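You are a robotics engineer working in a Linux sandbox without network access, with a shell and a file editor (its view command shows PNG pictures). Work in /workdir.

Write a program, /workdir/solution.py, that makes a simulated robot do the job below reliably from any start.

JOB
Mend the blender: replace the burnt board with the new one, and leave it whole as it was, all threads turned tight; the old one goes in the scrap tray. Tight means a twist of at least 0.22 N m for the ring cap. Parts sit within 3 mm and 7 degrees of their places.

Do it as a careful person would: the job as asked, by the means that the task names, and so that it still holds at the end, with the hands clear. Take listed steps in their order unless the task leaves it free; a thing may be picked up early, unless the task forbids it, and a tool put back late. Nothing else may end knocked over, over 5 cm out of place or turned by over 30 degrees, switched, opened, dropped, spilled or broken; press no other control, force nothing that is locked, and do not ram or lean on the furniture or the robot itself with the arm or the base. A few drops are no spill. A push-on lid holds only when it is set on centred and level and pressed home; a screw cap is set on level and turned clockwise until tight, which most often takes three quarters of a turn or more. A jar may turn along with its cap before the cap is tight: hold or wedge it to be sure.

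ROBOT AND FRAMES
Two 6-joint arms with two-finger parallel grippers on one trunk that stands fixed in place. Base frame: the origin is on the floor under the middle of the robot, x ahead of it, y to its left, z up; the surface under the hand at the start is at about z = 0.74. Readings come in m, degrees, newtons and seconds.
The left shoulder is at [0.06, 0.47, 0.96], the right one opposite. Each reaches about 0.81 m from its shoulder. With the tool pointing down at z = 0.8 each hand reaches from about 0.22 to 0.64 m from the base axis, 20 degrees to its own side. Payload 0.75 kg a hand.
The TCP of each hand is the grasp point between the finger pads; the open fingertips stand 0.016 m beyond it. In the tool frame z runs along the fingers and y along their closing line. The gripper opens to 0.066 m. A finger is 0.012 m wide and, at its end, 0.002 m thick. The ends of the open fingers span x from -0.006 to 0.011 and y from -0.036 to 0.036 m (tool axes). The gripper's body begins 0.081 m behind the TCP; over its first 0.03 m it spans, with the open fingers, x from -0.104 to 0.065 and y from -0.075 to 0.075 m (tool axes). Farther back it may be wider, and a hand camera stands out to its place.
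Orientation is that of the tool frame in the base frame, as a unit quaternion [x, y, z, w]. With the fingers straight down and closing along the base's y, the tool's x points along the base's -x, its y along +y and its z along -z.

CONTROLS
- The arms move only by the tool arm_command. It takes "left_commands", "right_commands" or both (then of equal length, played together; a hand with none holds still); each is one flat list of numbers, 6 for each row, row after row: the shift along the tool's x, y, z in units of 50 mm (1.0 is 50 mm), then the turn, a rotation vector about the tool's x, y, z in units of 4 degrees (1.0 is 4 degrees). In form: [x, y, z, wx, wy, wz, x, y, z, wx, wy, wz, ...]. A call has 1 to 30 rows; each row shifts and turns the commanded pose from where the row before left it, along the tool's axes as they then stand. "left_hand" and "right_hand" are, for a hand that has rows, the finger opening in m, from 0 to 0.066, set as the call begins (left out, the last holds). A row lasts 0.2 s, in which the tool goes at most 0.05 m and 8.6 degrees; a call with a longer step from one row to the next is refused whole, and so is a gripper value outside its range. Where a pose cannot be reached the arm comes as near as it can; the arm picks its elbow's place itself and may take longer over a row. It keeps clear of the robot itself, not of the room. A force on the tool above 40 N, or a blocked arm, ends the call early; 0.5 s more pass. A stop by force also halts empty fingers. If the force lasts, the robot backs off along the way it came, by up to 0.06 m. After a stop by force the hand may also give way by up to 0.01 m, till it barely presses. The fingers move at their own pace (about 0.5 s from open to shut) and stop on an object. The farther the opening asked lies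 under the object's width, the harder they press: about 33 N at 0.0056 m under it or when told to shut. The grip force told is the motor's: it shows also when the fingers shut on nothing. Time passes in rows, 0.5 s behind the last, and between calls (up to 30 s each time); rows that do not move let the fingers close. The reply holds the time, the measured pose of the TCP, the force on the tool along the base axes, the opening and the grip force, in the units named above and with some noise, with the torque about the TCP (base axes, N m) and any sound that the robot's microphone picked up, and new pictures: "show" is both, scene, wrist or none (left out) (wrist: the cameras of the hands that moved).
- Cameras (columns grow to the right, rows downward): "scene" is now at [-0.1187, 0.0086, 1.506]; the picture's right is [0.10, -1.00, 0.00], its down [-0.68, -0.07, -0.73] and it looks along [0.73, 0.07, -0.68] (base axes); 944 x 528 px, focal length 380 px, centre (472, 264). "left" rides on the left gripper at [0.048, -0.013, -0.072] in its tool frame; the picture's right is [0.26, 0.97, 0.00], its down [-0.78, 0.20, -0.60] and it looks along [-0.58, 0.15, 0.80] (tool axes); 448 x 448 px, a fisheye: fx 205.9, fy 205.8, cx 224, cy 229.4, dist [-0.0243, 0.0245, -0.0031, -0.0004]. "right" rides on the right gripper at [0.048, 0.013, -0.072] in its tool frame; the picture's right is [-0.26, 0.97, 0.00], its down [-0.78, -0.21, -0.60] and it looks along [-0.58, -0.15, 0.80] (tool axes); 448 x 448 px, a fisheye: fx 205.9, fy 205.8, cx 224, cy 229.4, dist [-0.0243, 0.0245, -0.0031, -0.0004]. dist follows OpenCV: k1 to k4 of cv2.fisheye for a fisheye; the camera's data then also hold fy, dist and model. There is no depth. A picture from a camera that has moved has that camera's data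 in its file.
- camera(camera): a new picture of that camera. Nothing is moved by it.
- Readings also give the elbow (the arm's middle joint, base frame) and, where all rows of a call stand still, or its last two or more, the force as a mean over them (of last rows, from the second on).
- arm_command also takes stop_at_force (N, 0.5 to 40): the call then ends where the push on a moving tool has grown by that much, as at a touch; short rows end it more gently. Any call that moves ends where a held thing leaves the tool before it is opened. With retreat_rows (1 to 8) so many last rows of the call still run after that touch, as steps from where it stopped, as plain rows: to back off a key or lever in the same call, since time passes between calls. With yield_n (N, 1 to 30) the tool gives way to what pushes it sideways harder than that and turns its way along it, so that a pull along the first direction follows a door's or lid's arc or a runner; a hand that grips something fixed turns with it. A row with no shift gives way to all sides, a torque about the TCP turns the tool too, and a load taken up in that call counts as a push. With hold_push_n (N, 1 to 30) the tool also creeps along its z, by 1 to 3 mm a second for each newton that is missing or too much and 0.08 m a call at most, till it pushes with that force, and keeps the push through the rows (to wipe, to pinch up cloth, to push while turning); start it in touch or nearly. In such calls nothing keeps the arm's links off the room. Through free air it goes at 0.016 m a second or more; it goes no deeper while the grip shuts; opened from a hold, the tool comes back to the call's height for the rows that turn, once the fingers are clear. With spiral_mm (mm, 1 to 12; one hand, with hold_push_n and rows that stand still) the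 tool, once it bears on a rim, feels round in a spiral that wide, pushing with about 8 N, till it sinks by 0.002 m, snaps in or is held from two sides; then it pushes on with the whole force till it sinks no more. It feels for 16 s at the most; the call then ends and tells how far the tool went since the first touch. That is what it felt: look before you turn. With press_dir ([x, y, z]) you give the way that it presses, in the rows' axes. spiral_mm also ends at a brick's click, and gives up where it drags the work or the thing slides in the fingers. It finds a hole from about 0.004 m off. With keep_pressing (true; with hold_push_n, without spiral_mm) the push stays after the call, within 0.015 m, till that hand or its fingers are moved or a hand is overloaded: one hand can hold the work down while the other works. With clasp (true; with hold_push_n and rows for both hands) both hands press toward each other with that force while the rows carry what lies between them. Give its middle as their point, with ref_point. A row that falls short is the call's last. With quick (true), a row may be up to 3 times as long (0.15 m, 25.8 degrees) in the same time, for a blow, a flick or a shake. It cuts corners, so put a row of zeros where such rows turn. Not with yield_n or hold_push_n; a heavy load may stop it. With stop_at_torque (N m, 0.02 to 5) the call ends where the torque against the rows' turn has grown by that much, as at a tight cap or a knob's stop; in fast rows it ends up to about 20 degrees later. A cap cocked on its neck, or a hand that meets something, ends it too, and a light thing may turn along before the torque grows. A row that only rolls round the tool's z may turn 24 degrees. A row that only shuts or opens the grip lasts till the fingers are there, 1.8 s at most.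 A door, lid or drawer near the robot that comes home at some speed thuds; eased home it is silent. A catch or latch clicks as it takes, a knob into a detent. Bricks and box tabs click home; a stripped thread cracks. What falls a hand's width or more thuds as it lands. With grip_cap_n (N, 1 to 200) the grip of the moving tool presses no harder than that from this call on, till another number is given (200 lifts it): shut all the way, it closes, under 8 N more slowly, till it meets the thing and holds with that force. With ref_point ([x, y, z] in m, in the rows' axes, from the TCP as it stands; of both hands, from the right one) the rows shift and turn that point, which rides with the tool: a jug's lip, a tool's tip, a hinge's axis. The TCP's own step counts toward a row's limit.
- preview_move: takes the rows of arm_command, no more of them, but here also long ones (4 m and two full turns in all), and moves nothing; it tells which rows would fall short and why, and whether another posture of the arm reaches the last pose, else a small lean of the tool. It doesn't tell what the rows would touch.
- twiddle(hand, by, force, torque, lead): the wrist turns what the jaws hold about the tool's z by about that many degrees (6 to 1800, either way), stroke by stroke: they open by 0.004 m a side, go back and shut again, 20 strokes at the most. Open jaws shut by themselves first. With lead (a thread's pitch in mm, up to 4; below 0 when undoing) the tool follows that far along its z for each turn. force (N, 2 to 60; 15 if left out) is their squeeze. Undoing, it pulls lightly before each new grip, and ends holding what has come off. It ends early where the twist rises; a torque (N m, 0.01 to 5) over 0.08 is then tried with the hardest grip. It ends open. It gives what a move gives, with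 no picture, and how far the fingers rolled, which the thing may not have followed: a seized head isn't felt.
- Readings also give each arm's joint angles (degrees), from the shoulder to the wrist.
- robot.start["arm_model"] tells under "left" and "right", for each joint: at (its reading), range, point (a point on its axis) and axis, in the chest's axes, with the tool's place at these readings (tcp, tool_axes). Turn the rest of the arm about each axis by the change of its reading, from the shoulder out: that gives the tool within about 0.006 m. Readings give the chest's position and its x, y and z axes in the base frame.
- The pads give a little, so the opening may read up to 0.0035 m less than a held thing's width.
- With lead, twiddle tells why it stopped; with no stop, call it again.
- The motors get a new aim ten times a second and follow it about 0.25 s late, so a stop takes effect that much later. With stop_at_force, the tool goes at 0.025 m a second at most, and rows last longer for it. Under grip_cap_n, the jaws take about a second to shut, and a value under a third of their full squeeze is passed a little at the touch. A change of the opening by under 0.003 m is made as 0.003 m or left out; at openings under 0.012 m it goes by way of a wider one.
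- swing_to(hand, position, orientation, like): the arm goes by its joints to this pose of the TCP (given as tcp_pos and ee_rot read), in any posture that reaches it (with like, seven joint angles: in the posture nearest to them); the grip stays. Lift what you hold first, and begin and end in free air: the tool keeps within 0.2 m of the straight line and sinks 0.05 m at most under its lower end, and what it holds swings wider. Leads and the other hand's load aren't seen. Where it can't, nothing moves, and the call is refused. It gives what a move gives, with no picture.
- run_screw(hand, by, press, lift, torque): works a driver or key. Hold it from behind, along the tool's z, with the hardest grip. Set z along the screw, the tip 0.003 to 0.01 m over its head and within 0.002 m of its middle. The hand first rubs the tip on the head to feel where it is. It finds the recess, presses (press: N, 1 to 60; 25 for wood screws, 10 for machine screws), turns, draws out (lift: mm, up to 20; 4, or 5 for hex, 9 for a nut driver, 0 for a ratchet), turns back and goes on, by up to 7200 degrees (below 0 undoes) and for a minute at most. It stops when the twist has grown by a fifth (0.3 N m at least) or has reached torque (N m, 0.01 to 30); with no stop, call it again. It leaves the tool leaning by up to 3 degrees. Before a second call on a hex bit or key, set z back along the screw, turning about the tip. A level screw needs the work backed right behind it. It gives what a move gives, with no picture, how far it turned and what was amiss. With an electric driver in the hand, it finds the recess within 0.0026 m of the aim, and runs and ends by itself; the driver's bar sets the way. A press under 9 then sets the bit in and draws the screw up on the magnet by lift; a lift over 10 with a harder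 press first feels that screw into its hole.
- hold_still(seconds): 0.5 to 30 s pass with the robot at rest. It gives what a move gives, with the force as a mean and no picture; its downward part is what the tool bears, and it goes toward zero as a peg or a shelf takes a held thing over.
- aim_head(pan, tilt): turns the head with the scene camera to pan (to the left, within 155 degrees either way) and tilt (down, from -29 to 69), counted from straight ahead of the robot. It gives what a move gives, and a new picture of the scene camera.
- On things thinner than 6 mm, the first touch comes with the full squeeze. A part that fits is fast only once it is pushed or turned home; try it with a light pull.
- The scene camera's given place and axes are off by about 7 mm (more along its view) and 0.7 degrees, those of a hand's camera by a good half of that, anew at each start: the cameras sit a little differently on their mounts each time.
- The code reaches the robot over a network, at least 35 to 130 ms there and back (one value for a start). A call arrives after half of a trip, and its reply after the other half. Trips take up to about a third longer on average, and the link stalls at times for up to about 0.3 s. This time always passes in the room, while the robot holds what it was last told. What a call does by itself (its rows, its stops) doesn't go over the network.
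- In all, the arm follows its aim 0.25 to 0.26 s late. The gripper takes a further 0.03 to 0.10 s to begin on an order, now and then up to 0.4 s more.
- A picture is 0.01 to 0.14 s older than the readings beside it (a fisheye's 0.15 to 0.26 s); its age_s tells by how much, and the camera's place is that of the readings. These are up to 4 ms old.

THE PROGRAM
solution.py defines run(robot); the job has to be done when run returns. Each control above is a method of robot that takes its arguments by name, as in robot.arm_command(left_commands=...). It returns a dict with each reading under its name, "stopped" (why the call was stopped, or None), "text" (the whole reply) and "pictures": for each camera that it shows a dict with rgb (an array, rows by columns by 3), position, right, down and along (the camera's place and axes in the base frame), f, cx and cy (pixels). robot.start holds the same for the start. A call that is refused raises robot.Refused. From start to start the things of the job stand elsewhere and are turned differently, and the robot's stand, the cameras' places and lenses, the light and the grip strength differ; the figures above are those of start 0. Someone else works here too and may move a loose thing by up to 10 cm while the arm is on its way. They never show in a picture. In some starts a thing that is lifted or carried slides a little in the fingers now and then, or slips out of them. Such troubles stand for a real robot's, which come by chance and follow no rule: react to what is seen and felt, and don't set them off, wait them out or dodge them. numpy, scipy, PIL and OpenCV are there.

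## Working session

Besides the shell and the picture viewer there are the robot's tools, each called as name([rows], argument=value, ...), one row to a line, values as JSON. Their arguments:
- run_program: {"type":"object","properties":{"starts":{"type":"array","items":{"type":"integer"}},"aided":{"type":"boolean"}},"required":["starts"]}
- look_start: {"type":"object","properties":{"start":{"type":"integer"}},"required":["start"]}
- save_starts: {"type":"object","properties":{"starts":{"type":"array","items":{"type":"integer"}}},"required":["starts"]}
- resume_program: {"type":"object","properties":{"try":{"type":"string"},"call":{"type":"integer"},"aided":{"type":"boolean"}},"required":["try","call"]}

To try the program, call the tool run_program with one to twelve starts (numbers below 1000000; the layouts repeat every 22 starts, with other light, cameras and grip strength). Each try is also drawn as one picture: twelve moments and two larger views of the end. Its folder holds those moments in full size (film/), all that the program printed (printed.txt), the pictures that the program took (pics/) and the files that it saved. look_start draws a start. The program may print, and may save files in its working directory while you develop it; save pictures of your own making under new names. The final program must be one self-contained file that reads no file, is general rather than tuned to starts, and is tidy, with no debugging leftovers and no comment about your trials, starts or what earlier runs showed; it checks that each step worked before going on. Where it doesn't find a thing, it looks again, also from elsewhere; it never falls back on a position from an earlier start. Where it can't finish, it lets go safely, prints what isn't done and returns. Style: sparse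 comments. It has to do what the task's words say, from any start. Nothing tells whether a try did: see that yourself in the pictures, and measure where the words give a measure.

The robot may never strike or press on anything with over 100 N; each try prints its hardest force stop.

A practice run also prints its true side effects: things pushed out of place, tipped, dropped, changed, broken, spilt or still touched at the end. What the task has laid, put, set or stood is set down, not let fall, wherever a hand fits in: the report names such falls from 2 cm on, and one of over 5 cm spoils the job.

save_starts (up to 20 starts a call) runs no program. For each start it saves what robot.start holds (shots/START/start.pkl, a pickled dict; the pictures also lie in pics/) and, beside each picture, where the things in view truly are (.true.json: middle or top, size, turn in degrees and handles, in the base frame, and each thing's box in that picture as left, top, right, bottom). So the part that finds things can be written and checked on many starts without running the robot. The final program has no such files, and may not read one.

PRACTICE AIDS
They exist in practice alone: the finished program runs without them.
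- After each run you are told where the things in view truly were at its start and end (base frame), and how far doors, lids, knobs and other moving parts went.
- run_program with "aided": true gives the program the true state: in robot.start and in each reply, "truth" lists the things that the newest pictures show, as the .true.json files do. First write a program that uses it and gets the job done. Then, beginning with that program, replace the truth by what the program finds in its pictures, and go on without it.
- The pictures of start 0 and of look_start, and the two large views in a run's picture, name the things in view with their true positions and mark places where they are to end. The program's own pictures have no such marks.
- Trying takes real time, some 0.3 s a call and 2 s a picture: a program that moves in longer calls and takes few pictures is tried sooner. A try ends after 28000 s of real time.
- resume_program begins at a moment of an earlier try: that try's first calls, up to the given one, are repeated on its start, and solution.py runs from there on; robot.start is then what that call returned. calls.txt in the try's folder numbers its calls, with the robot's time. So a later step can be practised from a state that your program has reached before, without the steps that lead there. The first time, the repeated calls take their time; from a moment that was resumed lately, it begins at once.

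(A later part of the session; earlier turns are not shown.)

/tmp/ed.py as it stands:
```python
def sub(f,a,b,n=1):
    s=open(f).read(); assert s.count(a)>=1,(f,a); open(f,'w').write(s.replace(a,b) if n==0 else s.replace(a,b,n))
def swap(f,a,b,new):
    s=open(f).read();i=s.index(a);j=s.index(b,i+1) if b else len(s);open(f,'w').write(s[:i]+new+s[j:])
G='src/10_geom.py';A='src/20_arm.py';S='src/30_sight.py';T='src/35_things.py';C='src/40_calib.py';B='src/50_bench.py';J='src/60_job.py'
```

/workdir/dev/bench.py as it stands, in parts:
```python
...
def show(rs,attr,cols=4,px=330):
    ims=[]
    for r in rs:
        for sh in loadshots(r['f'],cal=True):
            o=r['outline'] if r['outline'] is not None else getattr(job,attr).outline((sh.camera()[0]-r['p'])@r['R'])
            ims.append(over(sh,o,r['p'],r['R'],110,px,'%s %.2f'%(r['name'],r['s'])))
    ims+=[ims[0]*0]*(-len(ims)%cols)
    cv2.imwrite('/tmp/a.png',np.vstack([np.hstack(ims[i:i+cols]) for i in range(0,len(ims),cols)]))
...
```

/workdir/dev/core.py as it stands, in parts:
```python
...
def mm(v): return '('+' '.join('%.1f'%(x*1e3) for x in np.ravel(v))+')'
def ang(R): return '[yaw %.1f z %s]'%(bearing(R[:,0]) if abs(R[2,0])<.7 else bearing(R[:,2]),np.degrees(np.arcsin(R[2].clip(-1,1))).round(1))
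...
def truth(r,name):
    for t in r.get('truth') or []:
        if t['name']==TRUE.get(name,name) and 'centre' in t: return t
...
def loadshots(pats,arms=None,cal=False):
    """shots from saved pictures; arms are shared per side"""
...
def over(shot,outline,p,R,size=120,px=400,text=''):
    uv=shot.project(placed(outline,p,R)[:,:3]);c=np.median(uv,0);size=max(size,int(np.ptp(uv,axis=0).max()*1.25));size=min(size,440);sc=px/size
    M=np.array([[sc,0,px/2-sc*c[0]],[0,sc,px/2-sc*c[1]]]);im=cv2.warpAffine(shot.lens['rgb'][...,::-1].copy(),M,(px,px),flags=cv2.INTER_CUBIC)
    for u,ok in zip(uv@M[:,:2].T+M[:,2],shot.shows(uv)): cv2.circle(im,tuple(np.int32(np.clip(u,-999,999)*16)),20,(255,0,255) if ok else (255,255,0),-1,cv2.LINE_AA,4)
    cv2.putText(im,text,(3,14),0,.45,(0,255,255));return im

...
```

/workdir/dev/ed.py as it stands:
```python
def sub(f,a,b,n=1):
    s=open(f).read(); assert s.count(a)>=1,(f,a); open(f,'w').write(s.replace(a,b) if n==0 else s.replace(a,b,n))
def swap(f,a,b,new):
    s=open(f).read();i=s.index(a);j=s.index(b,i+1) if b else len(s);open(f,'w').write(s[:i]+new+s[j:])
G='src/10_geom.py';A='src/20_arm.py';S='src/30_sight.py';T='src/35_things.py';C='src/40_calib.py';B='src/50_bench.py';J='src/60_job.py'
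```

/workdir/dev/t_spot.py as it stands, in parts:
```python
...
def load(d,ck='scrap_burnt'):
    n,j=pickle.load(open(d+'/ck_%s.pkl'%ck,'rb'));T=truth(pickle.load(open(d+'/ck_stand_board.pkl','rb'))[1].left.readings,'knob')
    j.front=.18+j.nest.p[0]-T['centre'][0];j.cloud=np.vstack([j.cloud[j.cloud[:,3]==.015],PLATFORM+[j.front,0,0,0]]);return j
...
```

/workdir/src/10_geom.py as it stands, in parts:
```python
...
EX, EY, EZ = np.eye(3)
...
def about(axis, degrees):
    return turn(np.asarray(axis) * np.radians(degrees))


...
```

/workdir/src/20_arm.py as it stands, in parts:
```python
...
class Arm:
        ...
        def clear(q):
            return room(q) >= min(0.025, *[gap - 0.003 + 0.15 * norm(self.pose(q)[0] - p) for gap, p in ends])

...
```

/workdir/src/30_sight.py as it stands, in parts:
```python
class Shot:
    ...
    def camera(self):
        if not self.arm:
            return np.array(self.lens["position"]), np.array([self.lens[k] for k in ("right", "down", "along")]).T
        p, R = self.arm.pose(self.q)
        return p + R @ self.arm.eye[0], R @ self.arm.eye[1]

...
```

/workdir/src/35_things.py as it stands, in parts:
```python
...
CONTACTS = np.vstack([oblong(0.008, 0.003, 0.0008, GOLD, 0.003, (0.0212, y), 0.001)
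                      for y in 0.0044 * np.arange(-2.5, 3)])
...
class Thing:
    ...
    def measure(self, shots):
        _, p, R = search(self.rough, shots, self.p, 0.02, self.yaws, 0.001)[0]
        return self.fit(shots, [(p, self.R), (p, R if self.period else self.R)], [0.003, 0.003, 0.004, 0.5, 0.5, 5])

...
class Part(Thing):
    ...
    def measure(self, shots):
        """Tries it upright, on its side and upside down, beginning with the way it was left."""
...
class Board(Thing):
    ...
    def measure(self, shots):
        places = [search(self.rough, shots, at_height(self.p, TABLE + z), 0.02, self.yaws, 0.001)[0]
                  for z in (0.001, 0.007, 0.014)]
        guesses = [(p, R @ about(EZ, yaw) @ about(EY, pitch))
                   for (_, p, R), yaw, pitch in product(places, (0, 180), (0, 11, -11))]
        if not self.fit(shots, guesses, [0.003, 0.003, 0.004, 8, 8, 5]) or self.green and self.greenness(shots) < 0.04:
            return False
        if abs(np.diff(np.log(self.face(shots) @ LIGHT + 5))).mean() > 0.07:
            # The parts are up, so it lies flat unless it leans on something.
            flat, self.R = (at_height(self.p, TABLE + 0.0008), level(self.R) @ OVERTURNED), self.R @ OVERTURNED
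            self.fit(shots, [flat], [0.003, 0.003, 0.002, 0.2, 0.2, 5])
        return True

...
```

run_program(starts=[217,220,221,222,223,226,227,229,232,237,240,241], aided=true)

```text
start 217: the program ran to its end; ended at 3228 s after 1730 calls; force stops 0; side effects: none; picture: runs/083_start217/film.png
truly, at the start (base frame, m): new board middle [0.471, 0.189, 0.744], turned 127.0 degrees; handle shell middle [0.47, 0.07, 0.903], turned -90.0 degrees; ring cap middle [0.47, 0.07, 0.947], turned -90.0 degrees; top knob middle [0.47, 0.07, 0.96], turned -90.0 degrees; scrap tray top [0.51, -0.23, 0.744], turned -90.0 degrees; blender body middle [0.47, 0.07, 0.854], turned -90.0 degrees; board block middle [0.53, 0.27, 0.748], turned -90.0 degrees; scrap tray middle [0.51, -0.23, 0.757], turned -90.0 degrees
truly, at the end (base frame, m): handle shell middle [0.47, 0.07, 0.903], turned -91.0 degrees; ring cap middle [0.47, 0.07, 0.947], turned 64.0 degrees; top knob middle [0.534, 0.051, 0.746], turned -73.0 degrees; burnt board middle [0.513, -0.228, 0.749], turned 118.0 degrees; scrap tray top [0.51, -0.23, 0.744], turned -90.0 degrees; blender body middle [0.47, 0.07, 0.854], turned -90.0 degrees; board block middle [0.532, 0.269, 0.748], turned -92.0 degrees; leaflet middle [0.7, -0.146, 0.873], turned -86.0 degrees; scrap tray middle [0.51, -0.23, 0.757], turned -90.0 degrees
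  [drop] remove_knob (470.5 72.5 1000.6) rel (-3.8 1.8 235.1) w 0.000
remove_knob: left arm: dropped
  [drop] remove_burnt (445.7 71.2 947.6) rel (-28.6 0.5 182.1) w 0.000
remove_burnt: left arm: dropped
  [drop] fit_board (535.3 265.7 866.1) rel (61.0 195.0 100.6) w 0.000
fit_board: left arm: dropped
fit_shell: the shell does not go into its place
  [drop] fit_knob (477.4 72.4 1010.0) rel (3.1 1.7 244.5) w 0.000
fit_knob: left arm: dropped
fit_knob: neither hand can get at the knob
fit_knob: neither hand can get at the knob
fit_knob: neither hand can get at the knob
fit_knob: neither hand can get at the knob
FAILED in fit_knob Trouble('given up')

start 220: the program ran to its end; ended at 2594 s after 1339 calls; force stops 0; side effects: none; picture: runs/083_start220/film.png
truly, at the start (base frame, m): new board middle [0.519, -0.025, 0.744], turned 36.0 degrees; handle shell middle [0.42, 0.07, 0.903], turned -90.0 degrees; ring cap middle [0.42, 0.07, 0.947], turned -90.0 degrees; top knob middle [0.42, 0.07, 0.96], turned -90.0 degrees; scrap tray top [0.46, -0.23, 0.744], turned -90.0 degrees; blender body middle [0.42, 0.07, 0.854], turned -90.0 degrees; board block middle [0.48, 0.27, 0.748], turned -90.0 degrees; scrap tray middle [0.46, -0.23, 0.757], turned -90.0 degrees
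truly, at the end (base frame, m): handle shell middle [0.42, 0.07, 0.903], turned -95.0 degrees; ring cap middle [0.42, 0.07, 0.947], turned 51.0 degrees; top knob middle [0.42, 0.07, 0.96], turned 69.0 degrees; burnt board middle [0.462, -0.232, 0.749], turned 122.0 degrees; scrap tray top [0.461, -0.232, 0.744], turned -90.0 degrees
  [drop] stand_board (521.0 -31.5 778.9) rel (97.9 -98.7 13.4) w 0.000
stand_board: right arm: dropped
remove_knob: the fingers have not got the knob
  [drop] fit_knob (423.6 73.3 1011.1) rel (0.5 6.1 245.6) w 0.000
fit_knob: left arm: dropped
fit_knob: the knob does not snap home
DONE 2594.0 1339 135

start 221: the program ran to its end; ended at 2661 s after 1349 calls; force stops 0; side effects: none; picture: runs/083_start221/film.png
truly, at the start (base frame, m): new board middle [0.456, -0.015, 0.744], turned -156.0 degrees; handle shell middle [0.47, 0.12, 0.903], turned -90.0 degrees; ring cap middle [0.47, 0.12, 0.947], turned -90.0 degrees; top knob middle [0.47, 0.12, 0.96], turned -90.0 degrees; scrap tray top [0.51, -0.18, 0.744], turned -90.0 degrees; blender body middle [0.47, 0.12, 0.854], turned -90.0 degrees; scrap tray middle [0.51, -0.18, 0.757], turned -90.0 degrees; board block middle [0.53, 0.32, 0.748], turned -90.0 degrees
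truly, at the end (base frame, m): handle shell middle [0.47, 0.12, 0.903], turned -88.0 degrees; ring cap middle [0.47, 0.12, 0.947], turned 49.0 degrees; top knob middle [0.47, 0.12, 0.96], turned -91.0 degrees; burnt board middle [0.51, -0.181, 0.748], turned 18.0 degrees; scrap tray top [0.51, -0.18, 0.744], turned -90.0 degrees; board block middle [0.528, 0.321, 0.748], turned -92.0 degrees
  [drop] remove_burnt (374.7 79.5 904.2) rel (-92.4 -40.3 138.7) w 0.000
remove_burnt: left arm: dropped
scrap_burnt: the fingers do not get down beside the burnt board
scrap_burnt: the fingers have not got the burnt board
scrap_burnt: the fingers have not got the burnt board
  [drop] fit_board (524.1 284.8 890.4) rel (57.0 165.0 124.9) w 0.000
fit_board: left arm: dropped
  [drop] fit_knob (520.9 476.9 849.2) rel (53.8 357.1 83.7) w 0.000
fit_knob: left arm: dropped
DONE 2660.6 1349 144

start 222: the program ran to its end; ended at 1667 s after 837 calls; force stops 0; side effects: none; picture: runs/083_start222/film.png
truly, at the start (base frame, m): new board middle [0.625, 0.343, 0.744], turned 22.0 degrees; handle shell middle [0.47, 0.17, 0.903], turned -90.0 degrees; ring cap middle [0.47, 0.17, 0.947], turned -90.0 degrees; top knob middle [0.47, 0.17, 0.96], turned -90.0 degrees; scrap tray top [0.51, -0.13, 0.744], turned -90.0 degrees; blender body middle [0.47, 0.17, 0.854], turned -90.0 degrees; board block middle [0.53, 0.37, 0.748], turned -90.0 degrees
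truly, at the end (base frame, m): new board middle [0.489, 0.254, 0.744], turned -51.0 degrees; handle shell middle [0.398, 0.608, 0.777], turned -30.0 degrees; ring cap middle [0.457, 0.488, 0.746], turned 122.0 degrees; top knob middle [0.489, 0.578, 0.746], turned -40.0 degrees; burnt board middle [0.513, -0.13, 0.749], turned 173.0 degrees; scrap tray top [0.51, -0.13, 0.744], turned -90.0 degrees; board block middle [0.528, 0.37, 0.748], turned -91.0 degrees; blender body middle [0.47, 0.17, 0.854], turned -87.0 degrees; leaflet middle [0.782, 0.003, 0.873], turned -97.0 degrees; scrap tray middle [0.51, -0.13, 0.757], turned -90.0 degrees
stand_board: the new board is not where it was
  [drop] stand_board (655.9 380.4 782.7) rel (181.4 208.6 17.2) w 0.000
stand_board: left arm: dropped
  [drop] remove_knob (494.1 579.2 777.0) rel (19.6 407.4 11.5) w 0.000
remove_knob: left arm: dropped
  [drop] fit_board (503.7 301.7 903.9) rel (29.2 129.9 138.4) w 0.000
fit_board: left arm: dropped
fit_board: the fingers have not got the new board
fit_board: the fingers have not got the new board
fit_board: the fingers have not got the new board
fit_board: the fingers have not got the new board
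FAILED in fit_board Trouble('given up')

start 223: the program ran to its end; ended at 2835 s after 1531 calls; force stops 0; side effects: none; picture: runs/083_start223/film.png
truly, at the start (base frame, m): new board middle [0.637, 0.375, 0.744], turned 8.0 degrees; handle shell middle [0.52, 0.17, 0.903], turned -90.0 degrees; ring cap middle [0.52, 0.17, 0.947], turned -90.0 degrees; top knob middle [0.52, 0.17, 0.96], turned -90.0 degrees; scrap tray top [0.56, -0.13, 0.744], turned -90.0 degrees; blender body middle [0.52, 0.17, 0.854], turned -90.0 degrees; scrap tray middle [0.56, -0.13, 0.757], turned -90.0 degrees
truly, at the end (base frame, m): handle shell middle [0.52, 0.17, 0.903], turned -93.0 degrees; ring cap middle [0.52, 0.17, 0.947], turned 55.0 degrees; top knob middle [0.52, 0.17, 0.96], turned -91.0 degrees; burnt board middle [0.562, -0.128, 0.749], turned -116.0 degrees; scrap tray top [0.56, -0.13, 0.744], turned -90.0 degrees; board block middle [0.577, 0.371, 0.748], turned -93.0 degrees
  [drop] remove_knob (523.9 575.1 833.0) rel (3.5 398.9 67.5) w 0.000
remove_knob: left arm: dropped
scrap_burnt: right arm: stopped in row 10 (right hand): the held thing left the tool; the commanded pose is now the measured one
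scrap_burnt: right arm: stopped in row 8 (right hand): the held thing left the tool; the commanded pose is now the measured one
  [drop] fit_board (534.9 261.3 959.0) rel (14.5 85.1 193.5) w 0.000
fit_board: left arm: dropped
DONE 2835.4 1531 147

start 226: the program ran to its end; ended at 1832 s after 893 calls; force stops 0; side effects: none; picture: runs/083_start226/film.png
truly, at the start (base frame, m): new board middle [0.481, 0.225, 0.744], turned 4.0 degrees; handle shell middle [0.42, 0.12, 0.903], turned -90.0 degrees; ring cap middle [0.42, 0.12, 0.947], turned -90.0 degrees; top knob middle [0.42, 0.12, 0.96], turned -90.0 degrees; scrap tray top [0.46, -0.18, 0.744], turned -90.0 degrees; blender body middle [0.42, 0.12, 0.854], turned -90.0 degrees; scrap tray middle [0.46, -0.18, 0.757], turned -90.0 degrees; board block middle [0.48, 0.32, 0.748], turned -90.0 degrees
truly, at the end (base frame, m): new board middle [0.383, 0.242, 0.745], turned 135.0 degrees; handle shell middle [0.342, 0.461, 0.777], turned -45.0 degrees; ring cap middle [0.43, 0.522, 0.746], turned 138.0 degrees; top knob middle [0.488, 0.242, 0.746], turned -73.0 degrees; burnt board middle [0.462, -0.179, 0.749], turned 156.0 degrees; scrap tray top [0.46, -0.18, 0.744], turned -90.0 degrees; board block middle [0.481, 0.319, 0.748], turned -91.0 degrees; blender body middle [0.42, 0.12, 0.854], turned -87.0 degrees
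  [drop] remove_knob (491.5 239.9 960.9) rel (73.7 120.8 195.4) w 0.000
remove_knob: left arm: dropped
  [drop] remove_burnt (353.7 115.7 947.5) rel (-64.1 -3.4 182.0) w 0.000
remove_burnt: left arm: dropped
scrap_burnt: the fingers have not got the burnt board
  [drop] fit_board (430.7 210.3 961.3) rel (12.9 91.2 195.8) w 0.000
fit_board: left arm: dropped
fit_board: left arm: stopped in row 30 (left hand): the held thing left the tool; the commanded pose is now the measured one
fit_board: the fingers do not get down beside the new board
fit_board: the fingers do not get down beside the new board
fit_board: the fingers have not got the new board
FAILED in fit_board Trouble('given up')

start 227: the program ran to its end; ended at 2110 s after 1057 calls; force stops 0; side effects: none; picture: runs/083_start227/film.png
truly, at the start (base frame, m): new board middle [0.534, 0.157, 0.744], turned -180.0 degrees; handle shell middle [0.42, 0.12, 0.903], turned -90.0 degrees; ring cap middle [0.42, 0.12, 0.947], turned -90.0 degrees; top knob middle [0.42, 0.12, 0.96], turned -90.0 degrees; scrap tray top [0.46, -0.18, 0.744], turned -90.0 degrees; blender body middle [0.42, 0.12, 0.854], turned -90.0 degrees; scrap tray middle [0.46, -0.18, 0.757], turned -90.0 degrees; board block middle [0.48, 0.32, 0.748], turned -90.0 degrees
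truly, at the end (base frame, m): handle shell middle [0.42, 0.12, 0.903], turned -88.0 degrees; ring cap middle [0.42, 0.12, 0.947], turned 66.0 degrees; top knob middle [0.42, 0.12, 0.96], turned -91.0 degrees; burnt board middle [0.462, -0.18, 0.749], turned 128.0 degrees; scrap tray top [0.461, -0.181, 0.744], turned -90.0 degrees; board block middle [0.481, 0.32, 0.748], turned -92.0 degrees
  [drop] fit_board (488.6 318.1 832.1) rel (71.8 201.3 66.6) w 0.000
fit_board: left arm: dropped
  [drop] fit_knob (435.4 524.5 771.8) rel (18.6 407.7 6.3) w 0.000
fit_knob: left arm: dropped
DONE 2109.6 1057 104

start 229: the program ran to its end; ended at 2614 s after 1378 calls; force stops 0; side effects: none; picture: runs/083_start229/film.png
truly, at the start (base frame, m): new board middle [0.51, 0.174, 0.744], turned -121.0 degrees; handle shell middle [0.47, 0.07, 0.903], turned -90.0 degrees; ring cap middle [0.47, 0.07, 0.947], turned -90.0 degrees; top knob middle [0.47, 0.07, 0.96], turned -90.0 degrees; scrap tray top [0.51, -0.23, 0.744], turned -90.0 degrees; blender body middle [0.47, 0.07, 0.854], turned -90.0 degrees
truly, at the end (base frame, m): handle shell middle [0.471, 0.07, 0.903], turned -94.0 degrees; ring cap middle [0.47, 0.07, 0.947], turned 59.0 degrees; top knob middle [0.47, 0.07, 0.96], turned 54.0 degrees; burnt board middle [0.514, -0.229, 0.749], turned 118.0 degrees; scrap tray top [0.51, -0.23, 0.744], turned -90.0 degrees
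  [drop] remove_knob (504.0 109.0 1003.0) rel (37.3 39.8 237.5) w 0.000
remove_knob: left arm: dropped
  [drop] scrap_burnt (396.0 -68.2 769.0) rel (-70.7 -137.4 3.5) w 0.000
scrap_burnt: right arm: dropped
scrap_burnt: the burnt board has left the fingers
  [drop] fit_board (526.9 249.1 853.2) rel (60.2 179.9 87.7) w 0.000
fit_board: left arm: dropped
DONE 2614.1 1378 143

start 232: the program ran to its end; ended at 1915 s after 972 calls; force stops 0; side effects: none; picture: runs/083_start232/film.png
truly, at the start (base frame, m): new board middle [0.395, 0.411, 0.744], turned 113.0 degrees; handle shell middle [0.42, 0.22, 0.903], turned -90.0 degrees; ring cap middle [0.42, 0.22, 0.947], turned -90.0 degrees; top knob middle [0.42, 0.22, 0.96], turned -90.0 degrees; scrap tray top [0.46, -0.08, 0.744], turned -90.0 degrees; blender body middle [0.42, 0.22, 0.854], turned -90.0 degrees; board block middle [0.48, 0.42, 0.748], turned -90.0 degrees
truly, at the end (base frame, m): handle shell middle [0.421, 0.22, 0.903], turned -87.0 degrees; ring cap middle [0.42, 0.22, 0.947], turned 73.0 degrees; top knob middle [0.42, 0.22, 0.96], turned -89.0 degrees; burnt board middle [0.461, -0.083, 0.749], turned 166.0 degrees; scrap tray top [0.46, -0.08, 0.744], turned -90.0 degrees; board block middle [0.478, 0.42, 0.748], turned -90.0 degrees; blender body middle [0.42, 0.22, 0.854], turned -90.0 degrees
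DONE 1914.7 972 96

start 237: the program ran to its end; ended at 2455 s after 1280 calls; force stops 0; side effects: none; picture: runs/083_start237/film.png
truly, at the start (base frame, m): new board middle [0.364, -0.015, 0.744], turned 169.0 degrees; handle shell middle [0.37, 0.12, 0.903], turned -90.0 degrees; ring cap middle [0.37, 0.12, 0.947], turned -90.0 degrees; top knob middle [0.37, 0.12, 0.96], turned -90.0 degrees; scrap tray top [0.41, -0.18, 0.744], turned -90.0 degrees; blender body middle [0.37, 0.12, 0.854], turned -90.0 degrees; scrap tray middle [0.41, -0.18, 0.757], turned -90.0 degrees; board block middle [0.43, 0.32, 0.748], turned -90.0 degrees
truly, at the end (base frame, m): handle shell middle [0.37, 0.12, 0.903], turned -89.0 degrees; ring cap middle [0.37, 0.12, 0.947], turned 57.0 degrees; top knob middle [0.37, 0.12, 0.96], turned -90.0 degrees; burnt board middle [0.409, -0.178, 0.749], turned 160.0 degrees; scrap tray top [0.411, -0.18, 0.744], turned -90.0 degrees; board block middle [0.428, 0.321, 0.748], turned -91.0 degrees
  [drop] stand_board (352.7 36.3 1029.1) rel (-40.3 -92.2 263.6) w 0.000
stand_board: left arm: dropped
  [drop] remove_knob (404.4 487.8 814.1) rel (11.4 359.3 48.6) w 0.000
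remove_knob: left arm: dropped
  [drop] remove_burnt (249.8 62.9 843.7) rel (-143.2 -65.6 78.2) w 0.000
remove_burnt: left arm: dropped
  [drop] fit_board (417.4 277.3 901.5) rel (24.4 148.8 136.0) w 0.000
fit_board: left arm: dropped
DONE 2454.7 1280 132

start 240: the program ran to its end; ended at 2083 s after 1103 calls; force stops 0; side effects: none; picture: runs/083_start240/film.png
truly, at the start (base frame, m): new board middle [0.279, 0.111, 0.744], turned 96.0 degrees; handle shell middle [0.37, 0.02, 0.903], turned -90.0 degrees; ring cap middle [0.37, 0.02, 0.947], turned -90.0 degrees; top knob middle [0.37, 0.02, 0.96], turned -90.0 degrees; scrap tray top [0.41, -0.28, 0.744], turned -90.0 degrees; blender body middle [0.37, 0.02, 0.854], turned -90.0 degrees; scrap tray middle [0.41, -0.28, 0.757], turned -90.0 degrees; board block middle [0.43, 0.22, 0.748], turned -90.0 degrees; leaflet middle [0.593, -0.269, 0.873], turned -88.0 degrees
truly, at the end (base frame, m): handle shell middle [0.37, 0.019, 0.903], turned -90.0 degrees; ring cap middle [0.37, 0.02, 0.947], turned 64.0 degrees; top knob middle [0.37, 0.02, 0.96], turned -89.0 degrees; burnt board middle [0.41, -0.279, 0.748], turned -62.0 degrees; scrap tray top [0.41, -0.28, 0.744], turned -90.0 degrees; scrap tray middle [0.41, -0.28, 0.757], turned -90.0 degrees
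  [drop] scrap_burnt (350.9 -181.6 823.8) rel (-22.2 -200.1 58.3) w 0.000
scrap_burnt: right arm: dropped
  [drop] fit_board (434.9 221.6 823.6) rel (61.8 203.1 58.1) w 0.000
fit_board: left arm: dropped
DONE 2082.9 1103 110

start 241: the program ran to its end; ended at 2336 s after 1178 calls; force stops 0; side effects: none; picture: runs/083_start241/film.png
truly, at the start (base frame, m): new board middle [0.382, 0.251, 0.744], turned 35.0 degrees; handle shell middle [0.47, 0.07, 0.903], turned -90.0 degrees; ring cap middle [0.47, 0.07, 0.947], turned -90.0 degrees; top knob middle [0.47, 0.07, 0.96], turned -90.0 degrees; scrap tray top [0.51, -0.23, 0.744], turned -90.0 degrees; blender body middle [0.47, 0.07, 0.854], turned -90.0 degrees; board block middle [0.423, 0.279, 0.748], turned -71.0 degrees; scrap tray middle [0.51, -0.23, 0.757], turned -90.0 degrees
truly, at the end (base frame, m): handle shell middle [0.47, 0.07, 0.903], turned -95.0 degrees; ring cap middle [0.47, 0.07, 0.947], turned 83.0 degrees; top knob middle [0.47, 0.07, 0.96], turned -90.0 degrees; burnt board middle [0.513, -0.229, 0.748], turned -62.0 degrees; scrap tray top [0.51, -0.23, 0.744], turned -90.0 degrees; board block middle [0.423, 0.279, 0.748], turned -72.0 degrees
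  [drop] remove_burnt (407.2 76.7 1091.8) rel (-65.9 4.9 326.3) w 0.000
remove_burnt: left arm: dropped
DONE 2336.3 1178 132
```

```bash
cd /workdir; awk '/DROP/{n++} n>=3' runs/083_start222/log.txt | grep -v "refine\|travel\|search\|pic \|File\|\^\|self\.\|raise\|step()\|Traceback\|~~" | cut -c1-200 | sed -n 12,62p
```

```text
  inspect -> True board block (530.8 372.2 757.7)[yaw -1.2 z [ 0.1 -0.1 89.8]] TRUE [0.528, 0.37, 0.748] yaw -91.0 tilt 0 z [0.74, 0.757]
find -> None board block (530.8 372.2 757.7)[yaw -1.2 z [ 0.1 -0.1 89.8]] TRUE [0.528, 0.37, 0.748] yaw -91.0 tilt 0 z [0.74, 0.757]
find new board
  inspect new board (505.5 305.9 745.0)[yaw 123.4 z [-86.    1.3   3.8]] TRUE [0.489, 0.254, 0.744] yaw -51.0 tilt 86 z [0.737, 0.751]
    grip -> l (0.066,) 0.0660 0.0N
  inspect -> True new board (525.4 283.0 746.4)[yaw -139.4 z [ 2.4  2.6 86.5]] TRUE [0.489, 0.254, 0.744] yaw -51.0 tilt 86 z [0.737, 0.751]
find -> None new board (525.4 283.0 746.4)[yaw -139.4 z [ 2.4  2.6 86.5]] TRUE [0.489, 0.254, 0.744] yaw -51.0 tilt 86 z [0.737, 0.751]
take new board (525.4 283.0 746.4)[yaw -139.4 z [ 2.4  2.6 86.5]] TRUE [0.489, 0.254, 0.744] yaw -51.0 tilt 86 z [0.737, 0.751]
  grip -> l (np.float64(0.048),) 0.0481 0.1N
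  line -> l (536.4 293.2 788.8) err (-0.5 0.4 0.5) F [-9.7, 2.6, 3.5] Tz -0.05
  glance new board (525.4 283.0 746.4)[yaw -139.4 z [ 2.4  2.6 86.5]] TRUE [0.489, 0.254, 0.744] yaw -51.0 tilt 86 z [0.737, 0.751]
  glance -> None new board (525.4 282.5 746.6)[yaw -140.3 z [ 2.3  2.6 86.5]] TRUE [0.489, 0.254, 0.744] yaw -51.0 tilt 86 z [0.737, 0.751]
  line -> l (536.7 292.5 775.0) err (0.3 -0.5 0.1) F [-7.7, 3.1, 3.2] Tz -0.03
  lower (536.7 292.5 757.0)
    line -> l (536.7 292.5 772.1) err (0.8 -0.8 1.4) F [-5.3, 2.0, 3.5] Tz 0.01
    line -> l (536.7 292.5 769.1) err (2.5 -1.1 3.2) F [-0.2, -1.3, 4.3] Tz -0.01
    line -> l (536.7 292.5 766.1) err (0.8 -0.4 1.9) F [-1.5, 0.2, 2.8] Tz 0.00
    line -> l (536.7 292.5 763.1) err (-0.2 -0.3 -0.4) F [-5.5, 0.9, 4.1] Tz -0.03
    line -> l (536.7 292.5 759.7) err (0.0 0.7 0.4) F [-5.7, 2.4, 2.8] Tz 0.03
    line -> l (536.7 292.5 757.0) err (-0.7 0.4 0.5) F [-11.4, 4.2, 7.5] Tz -0.05
  lower -> (0.5)
  grip -> l (0,) 0.0000 20.2N
    try: r=g(self,*a,**k)
core.Trouble: the fingers have not got the new board

grip -> l (0.016,) 0.0161 0.1N
line -> l (536.5 293.2 796.8) err (-1.0 1.0 -2.5) F [-0.3, -0.6, -5.2] Tz -0.05
grip -> r (0.066,) 0.0660 0.0N
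line -> r (330.5 -542.5 1080.0) err (0.6 -0.5 0.2) F [-6.2, 1.3, -5.7] Tz 0.03
find board block
  inspect board block (530.8 372.2 757.7)[yaw -1.2 z [ 0.1 -0.1 89.8]] TRUE [0.528, 0.37, 0.748] yaw -91.0 tilt 0 z [0.74, 0.757]
    grip -> l (0.066,) 0.0660 0.0N
  inspect -> True board block (531.0 372.3 757.7)[yaw -1.3 z [ 0.1 -0.2 89.8]] TRUE [0.528, 0.37, 0.748] yaw -91.0 tilt 0 z [0.74, 0.757]
find -> None board block (531.0 372.3 757.7)[yaw -1.3 z [ 0.1 -0.2 89.8]] TRUE [0.528, 0.37, 0.748] yaw -91.0 tilt 0 z [0.74, 0.757]
find new board
  inspect new board (525.4 282.5 746.6)[yaw -140.3 z [ 2.3  2.6 86.5]] TRUE [0.489, 0.254, 0.744] yaw -51.0 tilt 86 z [0.737, 0.751]
    grip -> l (0.066,) 0.0660 0.0N
  inspect -> True new board (525.8 282.3 744.6)[yaw -140.6 z [ 6.4  1.4 83.4]] TRUE [0.489, 0.254, 0.744] yaw -51.0 tilt 86 z [0.737, 0.751]
find -> None new board (525.8 282.3 744.6)[yaw -140.6 z [ 6.4  1.4 83.4]] TRUE [0.489, 0.254, 0.744] yaw -51.0 tilt 86 z [0.737, 0.751]
take new board (525.8 282.3 744.6)[yaw -140.6 z [ 6.4  1.4 83.4]] TRUE [0.489, 0.254, 0.744] yaw -51.0 tilt 86 z [0.737, 0.751]
  grip -> l (np.float64(0.048),) 0.0481 0.2N
  line -> l (532.3 287.9 786.7) err (-0.6 1.0 -0.6) F [-11.2, 3.9, 1.5] Tz -0.01
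  glance new board (525.8 282.3 744.6)[yaw -140.6 z [ 6.4  1.4 83.4]] TRUE [0.489, 0.254, 0.744] yaw -51.0 tilt 86 z [0.737, 0.751]
  glance -> None new board (526.3 282.3 744.7)[yaw -140.5 z [ 6.5  1.3 83.4]] TRUE [0.489, 0.254, 0.744] yaw -51.0 tilt 86 z [0.737, 0.751]
  line -> l (532.6 288.0 772.8) err (0.1 0.9 -0.2) F [-5.9, 1.8, 4.1] Tz -0.06
  lower (532.7 288.0 754.8)
    line -> l (532.7 288.0 769.6) err (0.1 0.5 -0.2) F [-7.0, 2.8, 3.1] Tz -0.06
    line -> l (532.7 288.0 766.4) err (0.3 -0.5 -0.1) F [-9.3, 2.9, 2.0] Tz 0.00
    line -> l (532.7 288.0 763.2) err (0.3 0.7 1.0) F [-4.4, 0.3, 3.4] Tz -0.08
    line -> l (532.7 288.0 760.2) err (0.6 -0.8 0.8) F [-0.6, 0.6, 3.6] Tz -0.06
    line -> l (532.7 288.0 757.2) err (0.6 0.2 1.6) F [-0.7, 0.2, 4.3] Tz -0.07
```

```bash
cd /workdir; awk '/DROP/{n++} n>=3' runs/083_start222/log.txt | awk '/find new board/{f++} f==1' | grep "refine\|pic\|search" | sort -k2 -r | cut -c1-100 | awk '/refine/{if(++k>3)next}1' | head -12; cat > dev/show.py <<'E'
# python dev/show.py attr run:n[,n]...  -> re-measures and overlays
import sys;sys.path.insert(0,'/workdir/dev')
import core
from core import *
job=Job(type('R',(),dict(start=pickle.load(open('/workdir/shots/0/start.pkl','rb')))))
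_r=refine;sup=[]
def w(*a,**k):
    r=_r(*a,**k);sup.append(r);return r
core.refine=w
ims=[];t=getattr(job,sys.argv[1])
for a in sys.argv[2:]:
    d,n=a.split(':');fs=[glob.glob(f'runs/{d}/p{int(k):03d}*')[0] for k in n.split(',')];shots=loadshots(fs,cal=True);t.p,t.R,_=shots[0].things[t.name];sup.clear()
    ok=t.measure(shots);T=truth(dict(truth=shots[0].truth),t.name);s=max(x[0] for x in sup)
    print(a,ok,'%.2f'%s,mm(t.p),ang(t.R),T and (T['centre'],T['yaw'],T['tilt'],T['foot_top_z']))
    ims+=[over(s,t.outline((s.camera()[0]-t.p)@t.R) if callable(t.outline) else t.outline,t.p,t.R,size=150,px=320,text=a) for s in shots]
while len(ims)%4: ims.append(ims[0]*0)
cv2.imwrite('/tmp/a.png',np.vstack([np.hstack(ims[i:i+4]) for i in range(0,len(ims),4)]))
E
ls runs/083_start222/*inspect-new* runs/083_start226/*inspect-new* runs/083_start221/*inspect-burnt* runs/083_start226/*inspect-burnt* | sed 's/runs.//; s/_left.*//; s/_right.*//' | tr '\n' ' ' | sed 's/083_start//g'
```

```text
    search [('0.74', '(530.8 372.2 757.7)', 0)]
    search [('0.30', '(524.5 285.9 754.0)', -138)]
    search [('0.30', '(523.5 285.9 747.0)', -132)]
    search [('0.21', '(521.5 285.9 741.0)', -126)]
    pic 91
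    pic 90
  pic 89
    pic 88
    pic 87
    refine 0.99 moved (0.2 0.1 0.1) [-0.1 -0.  -1.3]
    refine 0.99 moved (0.2 0.1 0.1) [-0.1 -0.  -0.1]
    refine 0.56 moved (0.1 -0.5 0.2) [-0.  -0.  -0.9]
221/p059 221/p060 221/p061 221/p062 221/p066 221/p067 221/p068 221/p069 221/p073 221/p074 221/p075 221/p076 221/p080 221/p081 221/p082 221/p083 221/p084 221/p085 221/p088 221/p089 222/p026 222/p027 222/p031 222/p032 222/p033 222/p034 222/p038 222/p039 222/p042 222/p043 222/p087 222/p088 222/p092 222/p093 222/p097 222/p098 222/p102 222/p103 226/p026 226/p027 226/p030 226/p031 226/p057 226/p058 226/p059 226/p060 226/p064 226/p065 226/p066 226/p067 226/p070 226/p071 226/p080 226/p081 226/p084 226/p085 226/p098 226/p099 226/p100 226/p101 226/p105 226/p106 226/p110 226/p111 
```

```bash
cd /workdir; python dev/show.py board 083_start222:87,88 083_start226:98,99 083_start226:100,101 083_start226:110,111; cp /tmp/a.png /tmp/b.png; python dev/show.py burnt 083_start221:59,60 083_start221:61,62 083_start221:68,69 083_start221:75,76 083_start226:57,58 083_start226:59,60
```

```text
083_start222:87,88 True 0.54 (525.4 283.0 746.4) [yaw -139.4 z [ 2.4  2.6 86.5]] ([0.489, 0.254, 0.744], -51.0, 86, [0.737, 0.751])
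083_start226:98,99 False 0.14 (361.7 158.4 745.0) [yaw 19.5 z [-89.5  -0.1   0.5]] ([0.383, 0.242, 0.745], 135.0, 90, [0.74, 0.75])
083_start226:100,101 True 0.53 (411.1 270.9 739.0) [yaw -135.5 z [ 0.6  0.9 88.9]] ([0.383, 0.242, 0.745], 135.0, 90, [0.74, 0.75])
083_start226:110,111 True 0.54 (410.8 271.5 741.2) [yaw -133.9 z [-3.5  1.6 86.1]] ([0.383, 0.242, 0.745], 135.0, 90, [0.74, 0.75])
083_start221:59,60 True 0.53 (364.8 66.5 746.0) [yaw 71.8 z [ 2.   1.  87.8]] ([0.381, 0.107, 0.744], 162.0, 86, [0.737, 0.751])
083_start221:61,62 True 0.49 (364.7 68.6 743.3) [yaw 70.5 z [ 9.9  0.6 80.1]] ([0.381, 0.107, 0.744], 162.0, 86, [0.737, 0.751])
083_start221:68,69 True 0.52 (364.6 68.0 746.6) [yaw 70.8 z [ 3.4  0.6 86.5]] ([0.381, 0.107, 0.744], 162.0, 86, [0.737, 0.751])
083_start221:75,76 True 0.51 (365.0 67.7 747.9) [yaw 72.2 z [-1.  -0.1 89. ]] ([0.381, 0.107, 0.744], 162.0, 86, [0.737, 0.751])
083_start226:57,58 False 0.29 (354.4 114.7 745.0) [yaw 11.9 z [-72.3  -7.3 -16.1]] ([0.451, -0.008, 0.745], 35.0, 90, [0.74, 0.75])
083_start226:59,60 True 0.78 (449.8 -8.3 740.8) [yaw -54.4 z [  0.  -0. -90.]] ([0.451, -0.008, 0.745], 35.0, 90, [0.74, 0.75])
```

View /tmp/b.png

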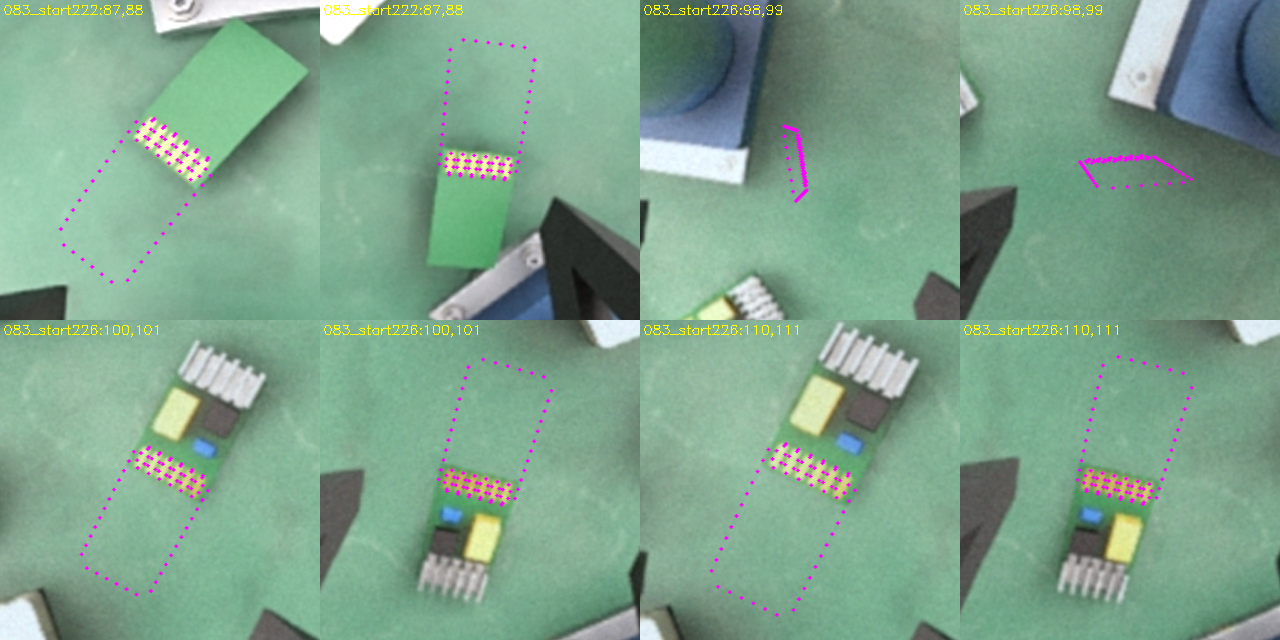

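View /tmp/a.png

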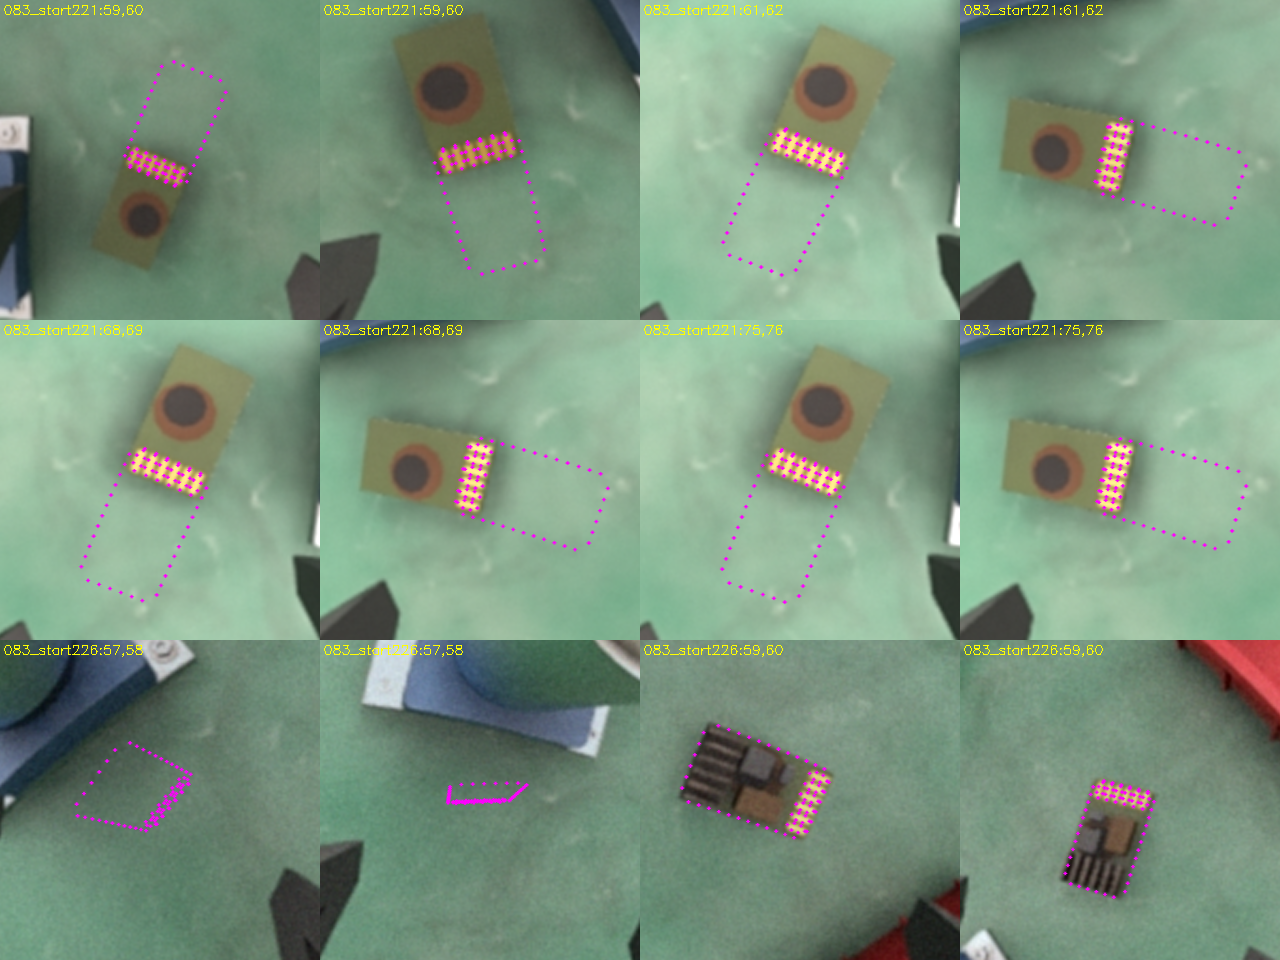

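```bash
cd /workdir; python - <<'E'
import sys;sys.path.insert(0,'dev')
from ed import *
sub(T,'''        guesses = [(p, R @ about(EZ, yaw) @ about(EY, pitch))
                   for (_, p, R), yaw, pitch in product(places, (0, 180), (0, 11, -11))]
''','''        # It may also lie the other way round, about its middle or about its contacts.
        ways = product(places, ((0, 0), (0, 180), (2 * CONTACTS[:, 0].mean(), 180)), (0, 11, -11))
        guesses = [(p + R[:, 0] * by, R @ about(EZ, yaw) @ about(EY, pitch)) for (_, p, R), (by, yaw), pitch in ways]
''')
E
python dev/show.py board 083_start222:87,88 083_start226:100,101 083_start226:110,111; python dev/show.py burnt 083_start221:59,60 083_start221:61,62 083_start221:68,69; cat dev/dry2.py; sed -n 1,30p dev/dry.py; nproc
```

```text
083_start222:87,88 True 0.96 (492.8 256.0 748.3) [yaw 38.8 z [-4.1 -3.1 84.8]] ([0.489, 0.254, 0.744], -51.0, 86, [0.737, 0.751])
083_start226:100,101 True 0.74 (381.2 241.3 739.6) [yaw 45.2 z [ -0.   0. -90.]] ([0.383, 0.242, 0.745], 135.0, 90, [0.74, 0.75])
083_start226:110,111 True 0.74 (381.4 241.4 740.2) [yaw 45.4 z [ -0.   0. -90.]] ([0.383, 0.242, 0.745], 135.0, 90, [0.74, 0.75])
083_start221:59,60 True 0.71 (377.4 107.0 748.2) [yaw -106.7 z [-1.3  0.6 88.6]] ([0.381, 0.107, 0.744], 162.0, 86, [0.737, 0.751])
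083_start221:61,62 True 0.69 (377.9 108.2 748.2) [yaw -107.6 z [-3.7 -0.7 86.3]] ([0.381, 0.107, 0.744], 162.0, 86, [0.737, 0.751])
083_start221:68,69 True 0.72 (377.5 108.3 748.8) [yaw -106.3 z [-3.7  0.1 86.3]] ([0.381, 0.107, 0.744], 162.0, 86, [0.737, 0.751])
"""dry runs with a displaced thing: python dev/dry2.py N layouts..."""
import os;os.environ['OMP_NUM_THREADS']=os.environ['OPENBLAS_NUM_THREADS']='1'
from dry import *
import copy
from multiprocessing import Pool
def one(n):
    c=case(n);robot=Fake(pickle.load(open('/workdir/shots/0/start.pkl','rb')));robot.turned=0;job=JOB[0]=Job(robot);job.case=c
    job.foot=max(c[0][0]+.13,c[2][0]+.06 if c[2][1]<c[0][1]+.06 else 0);rng=np.random.default_rng(n);out=[]
    who=dict(stand_board='board',scrap_burnt='burnt',fit_shell='shell',fit_ring='ring',fit_knob='knob')
    for step in job.steps():
        name=step.__name__;k=0
        while name in who and who[name] in WHO and k<N:
            j=JOB[0]=copy.deepcopy(job);t=getattr(j,who[name]);p=t.p+heading(rng.uniform(0,360))*rng.uniform(.05,.1);t.p,t.R=p,about(EZ,rng.uniform(-25,25))@t.R
            pts=np.vstack([o.points()[:,:2] for o in j.standing(t)]+[j.cloud[j.cloud[:,3]==.015,:2]])
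            if KDTree(pts).query(t.points()[:,:2])[0].min()<.015 or p[0]<c[0][0]-.195 or p[1]>c[0][1]+.56: continue
            k+=1
            try: getattr(j,name)()
            except Exception as e: out.append('%s %s %s'%(who[name],mm(p[:2]),str(e)[:60]))
        JOB[0]=job;step()
    return '%d %s\n   '%(n,c[0][:2])+'\n   '.join(out) if out else '%d ok'%n
N=int(sys.argv[1]);WHO=sys.argv[2].split(',')
with Pool(2) as P:
    for r in P.imap(one,map(int,sys.argv[3:])): print(r,flush=True)
"""kinematic dry run of the planning with perfect vision"""
import sys; sys.path.insert(0,'/workdir/dev')
import core,json
from core import *
class Fake:
    Refused=RuntimeError
    def __init__(s,start):
        s.start=start;s.r=dict(start);s.q={h:np.radians(np.delete(start[h+'_joint angles'],2)) for h in('left','right')};s.t=0;s.n=0;s.cmd=dict(s.q)
    def out(s):
        for h,q in s.q.items(): s.r[h+'_joint angles']=np.insert(np.degrees(q),2,0);s.r[h+'_tcp_pos']=chain(h,q)[0]
        s.n+=1;s.r.setdefault('left_wrist_torque',[0,0,0]);s.r.update(left_wrist_force=[0,0,0],stopped=None,text='heard: snap',t=s.t);return dict(s.r)
def send(self,commands,still=2,**o):
    stops=[self.command,*commands];rows=[r for a,b in zip(stops,stops[1:]) for r in self.rows(a,b)]
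    self.command=stops[-1];f=self.robot;f.q[self.side]=stops[-1];f.t+=.2*(len(rows)+still)+.6;self.readings.update(f.out());self.heard+='snap'
def swing(self,q): send(self,[q])
core.lag=lambda s,q:np.zeros((2,6));Arm.send=send;Arm.swing=swing
def grip(self,w,force=200):
    if w==0:
        j=JOB[0];pad=self.pose()[0]+self.pose()[1]@PAD
        f=sys._getframe(1)
        while f.f_code.co_name=='wrapper': f=f.f_back
        w=f.f_locals.get('least',.056 if self.side=='right' else .052)-.001
    self.robot.r[self.side+'_grip_width']=self.readings[self.side+'_grip_width']=w;return w
Arm.grip=grip
class FS:
    def __init__(s,a): s.c=a.pose()[0]+a.pose()[1]@a.eye[0]
    def camera(s): return s.c,0
    def project(s,p): return p
    def sample(s,p): return p*0+[0,1,0]
def look(self): COUNT[0]+=1;return FS(self)
2
```

```bash
cd /workdir; sed -n 31,80p dev/dry.py | cut -c1-260
```

```text
Arm.look=look
def survey(self):
    for arm in self.arms: arm.swing(arm.solve(*self.home(arm)))
    for arm in self.arms: self.look_around(arm)
    B,K,N,ky,ny=self.case;self.nest.p=at_height(B,NEST_TOP)
    for part, top in ((self.body, BODY_TOP), (self.shell, SHELL_TOP), (self.ring, RING_TOP), (self.knob, KNOB_TOP)): part.p,part.R=at_height(B,top),np.eye(3)
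    self.block.p,self.block.R=at_height(K,BLOCK_TOP),about(EZ,ky);self.tray.p=at_height(B+[.04,-.3,0],TRAY_TOP);self.board.p,self.board.R=self.board.lying(N,ny,(0,DOWN))
    if N[2]>.748: self.board.p,self.board.R=at_height(N,.754),about(EZ,ny)@about(EY,-11)
    self.cloud=np.array([[self.foot+.5*(z-.74),B[1]+y,z,.015] for y in np.arange(-.4,.03,.03) for z in np.arange(.77,1,.03)])
    self.cloud=np.vstack([self.cloud,PLATFORM+[.18,0,0,0]])
    bare=(CELLS[...,0]>max(B[0]-.22,.18))&(CELLS[...,1]<B[1]+.58)&~((CELLS[...,0]>self.foot)&(CELLS[...,1]<B[1]+.03))
    self.room = cv2.distanceTransform(np.pad(np.uint8(bare), 1), cv2.DIST_L2, 5)[1:-1, 1:-1] * CELL
Job.survey=survey;core.refine=lambda o,s,p,R,*a,**k:(1,p,R)
def inspect(self,arm,thing,*a,**k):
    self.retire(*[o for o in self.arms if o is not arm]);v=self.vantages(arm,thing)
    for pose in v: self.travel(arm,pose);arm.grip(OPEN);arm.look()
    if not v: raise RuntimeError('no vantage '+thing.name+arm.side)
    if thing in self.seats and thing.p[2]>.9 and self.left.robot.turned>0: thing.p=self.seats[thing][0]
    return True
Job.inspect=inspect;Job.glance=lambda *a,**k:None
def check(self,thing,shot=None): thing.arm.look();thing.follow()
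Job.check_hold=check
def lower(self,p,R,to=0,*a,**k):
    self.line(p+EZ*to,R);self.line(p+EZ*max(to,0),R);return max(to,0)
Arm.lower=lower
_wind=Job.wind
def wind(self,grasp,a,b,*x,**k):
    _wind(self,grasp,a,b,*x,**k);self.left.robot.turned+=(a-b)*(self.left.read('grip_width')<.06)
    self.left.robot.r['left_wrist_torque']=self.left.readings['left_wrist_torque']=np.array([0,0,.5*(self.left.robot.turned>0)]);
Job.wind=wind;core.shell_stayed=core.spindle_stayed=lambda *a:True
Job.feel=lambda s,p,a,b:(s.left.line(*hand(p,s.radial(p,b),s.shell.grasp)),a-9*(a>b)+18*(a<b))[1]
def case(n):
    T={t['name']:t for t in json.load(open(f'/workdir/shots/{n}/pics/000_scene.true.json'))['things'] if 'centre' in t}
    for c in('left','right'): T.update({t['name']:t for t in json.load(open(f'/workdir/shots/{n}/pics/000_{c}.true.json'))['things'] if 'centre' in t})
    B=np.array(T['top knob']['centre']);b=T.get('new board') or dict(centre={7:[.534,.157,.744]}[n],yaw=0)
    return B,(np.array([.681,.345,0]) if n==4 else B+[.06,.2,0]),np.array(b['centre']),-12.5*(n==4),(b['yaw']+90)
def dry(c,foot,verbose=False):
    robot=Fake(pickle.load(open('/workdir/shots/0/start.pkl','rb')));robot.turned=0;job=JOB[0]=Job(robot);job.case=c;job.foot=foot;t=time.time();msg='ok'
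    for step in job.steps():
        log('==',step.__name__)
        try: step()
        except Exception as e: msg=step.__name__+' '+repr(e);log(traceback.format_exc());break
    return '%s calls %d t %.0f pics %d cpu %.0f'%(msg,robot.n,robot.t,COUNT[0],time.time()-t)
if __name__=='__main__':
    LOG[0]=open('/tmp/dry.txt','w');instrument()
    for n in map(int,sys.argv[1:]):
        c=case(n);COUNT[0]=0;log('######',n);print(n,c[0][:2],c[2][:2],c[4],dry(c,max(c[0][0]+.13,c[2][0]+.06 if c[2][1]<c[0][1]+.06 else 0)),flush=True)
```

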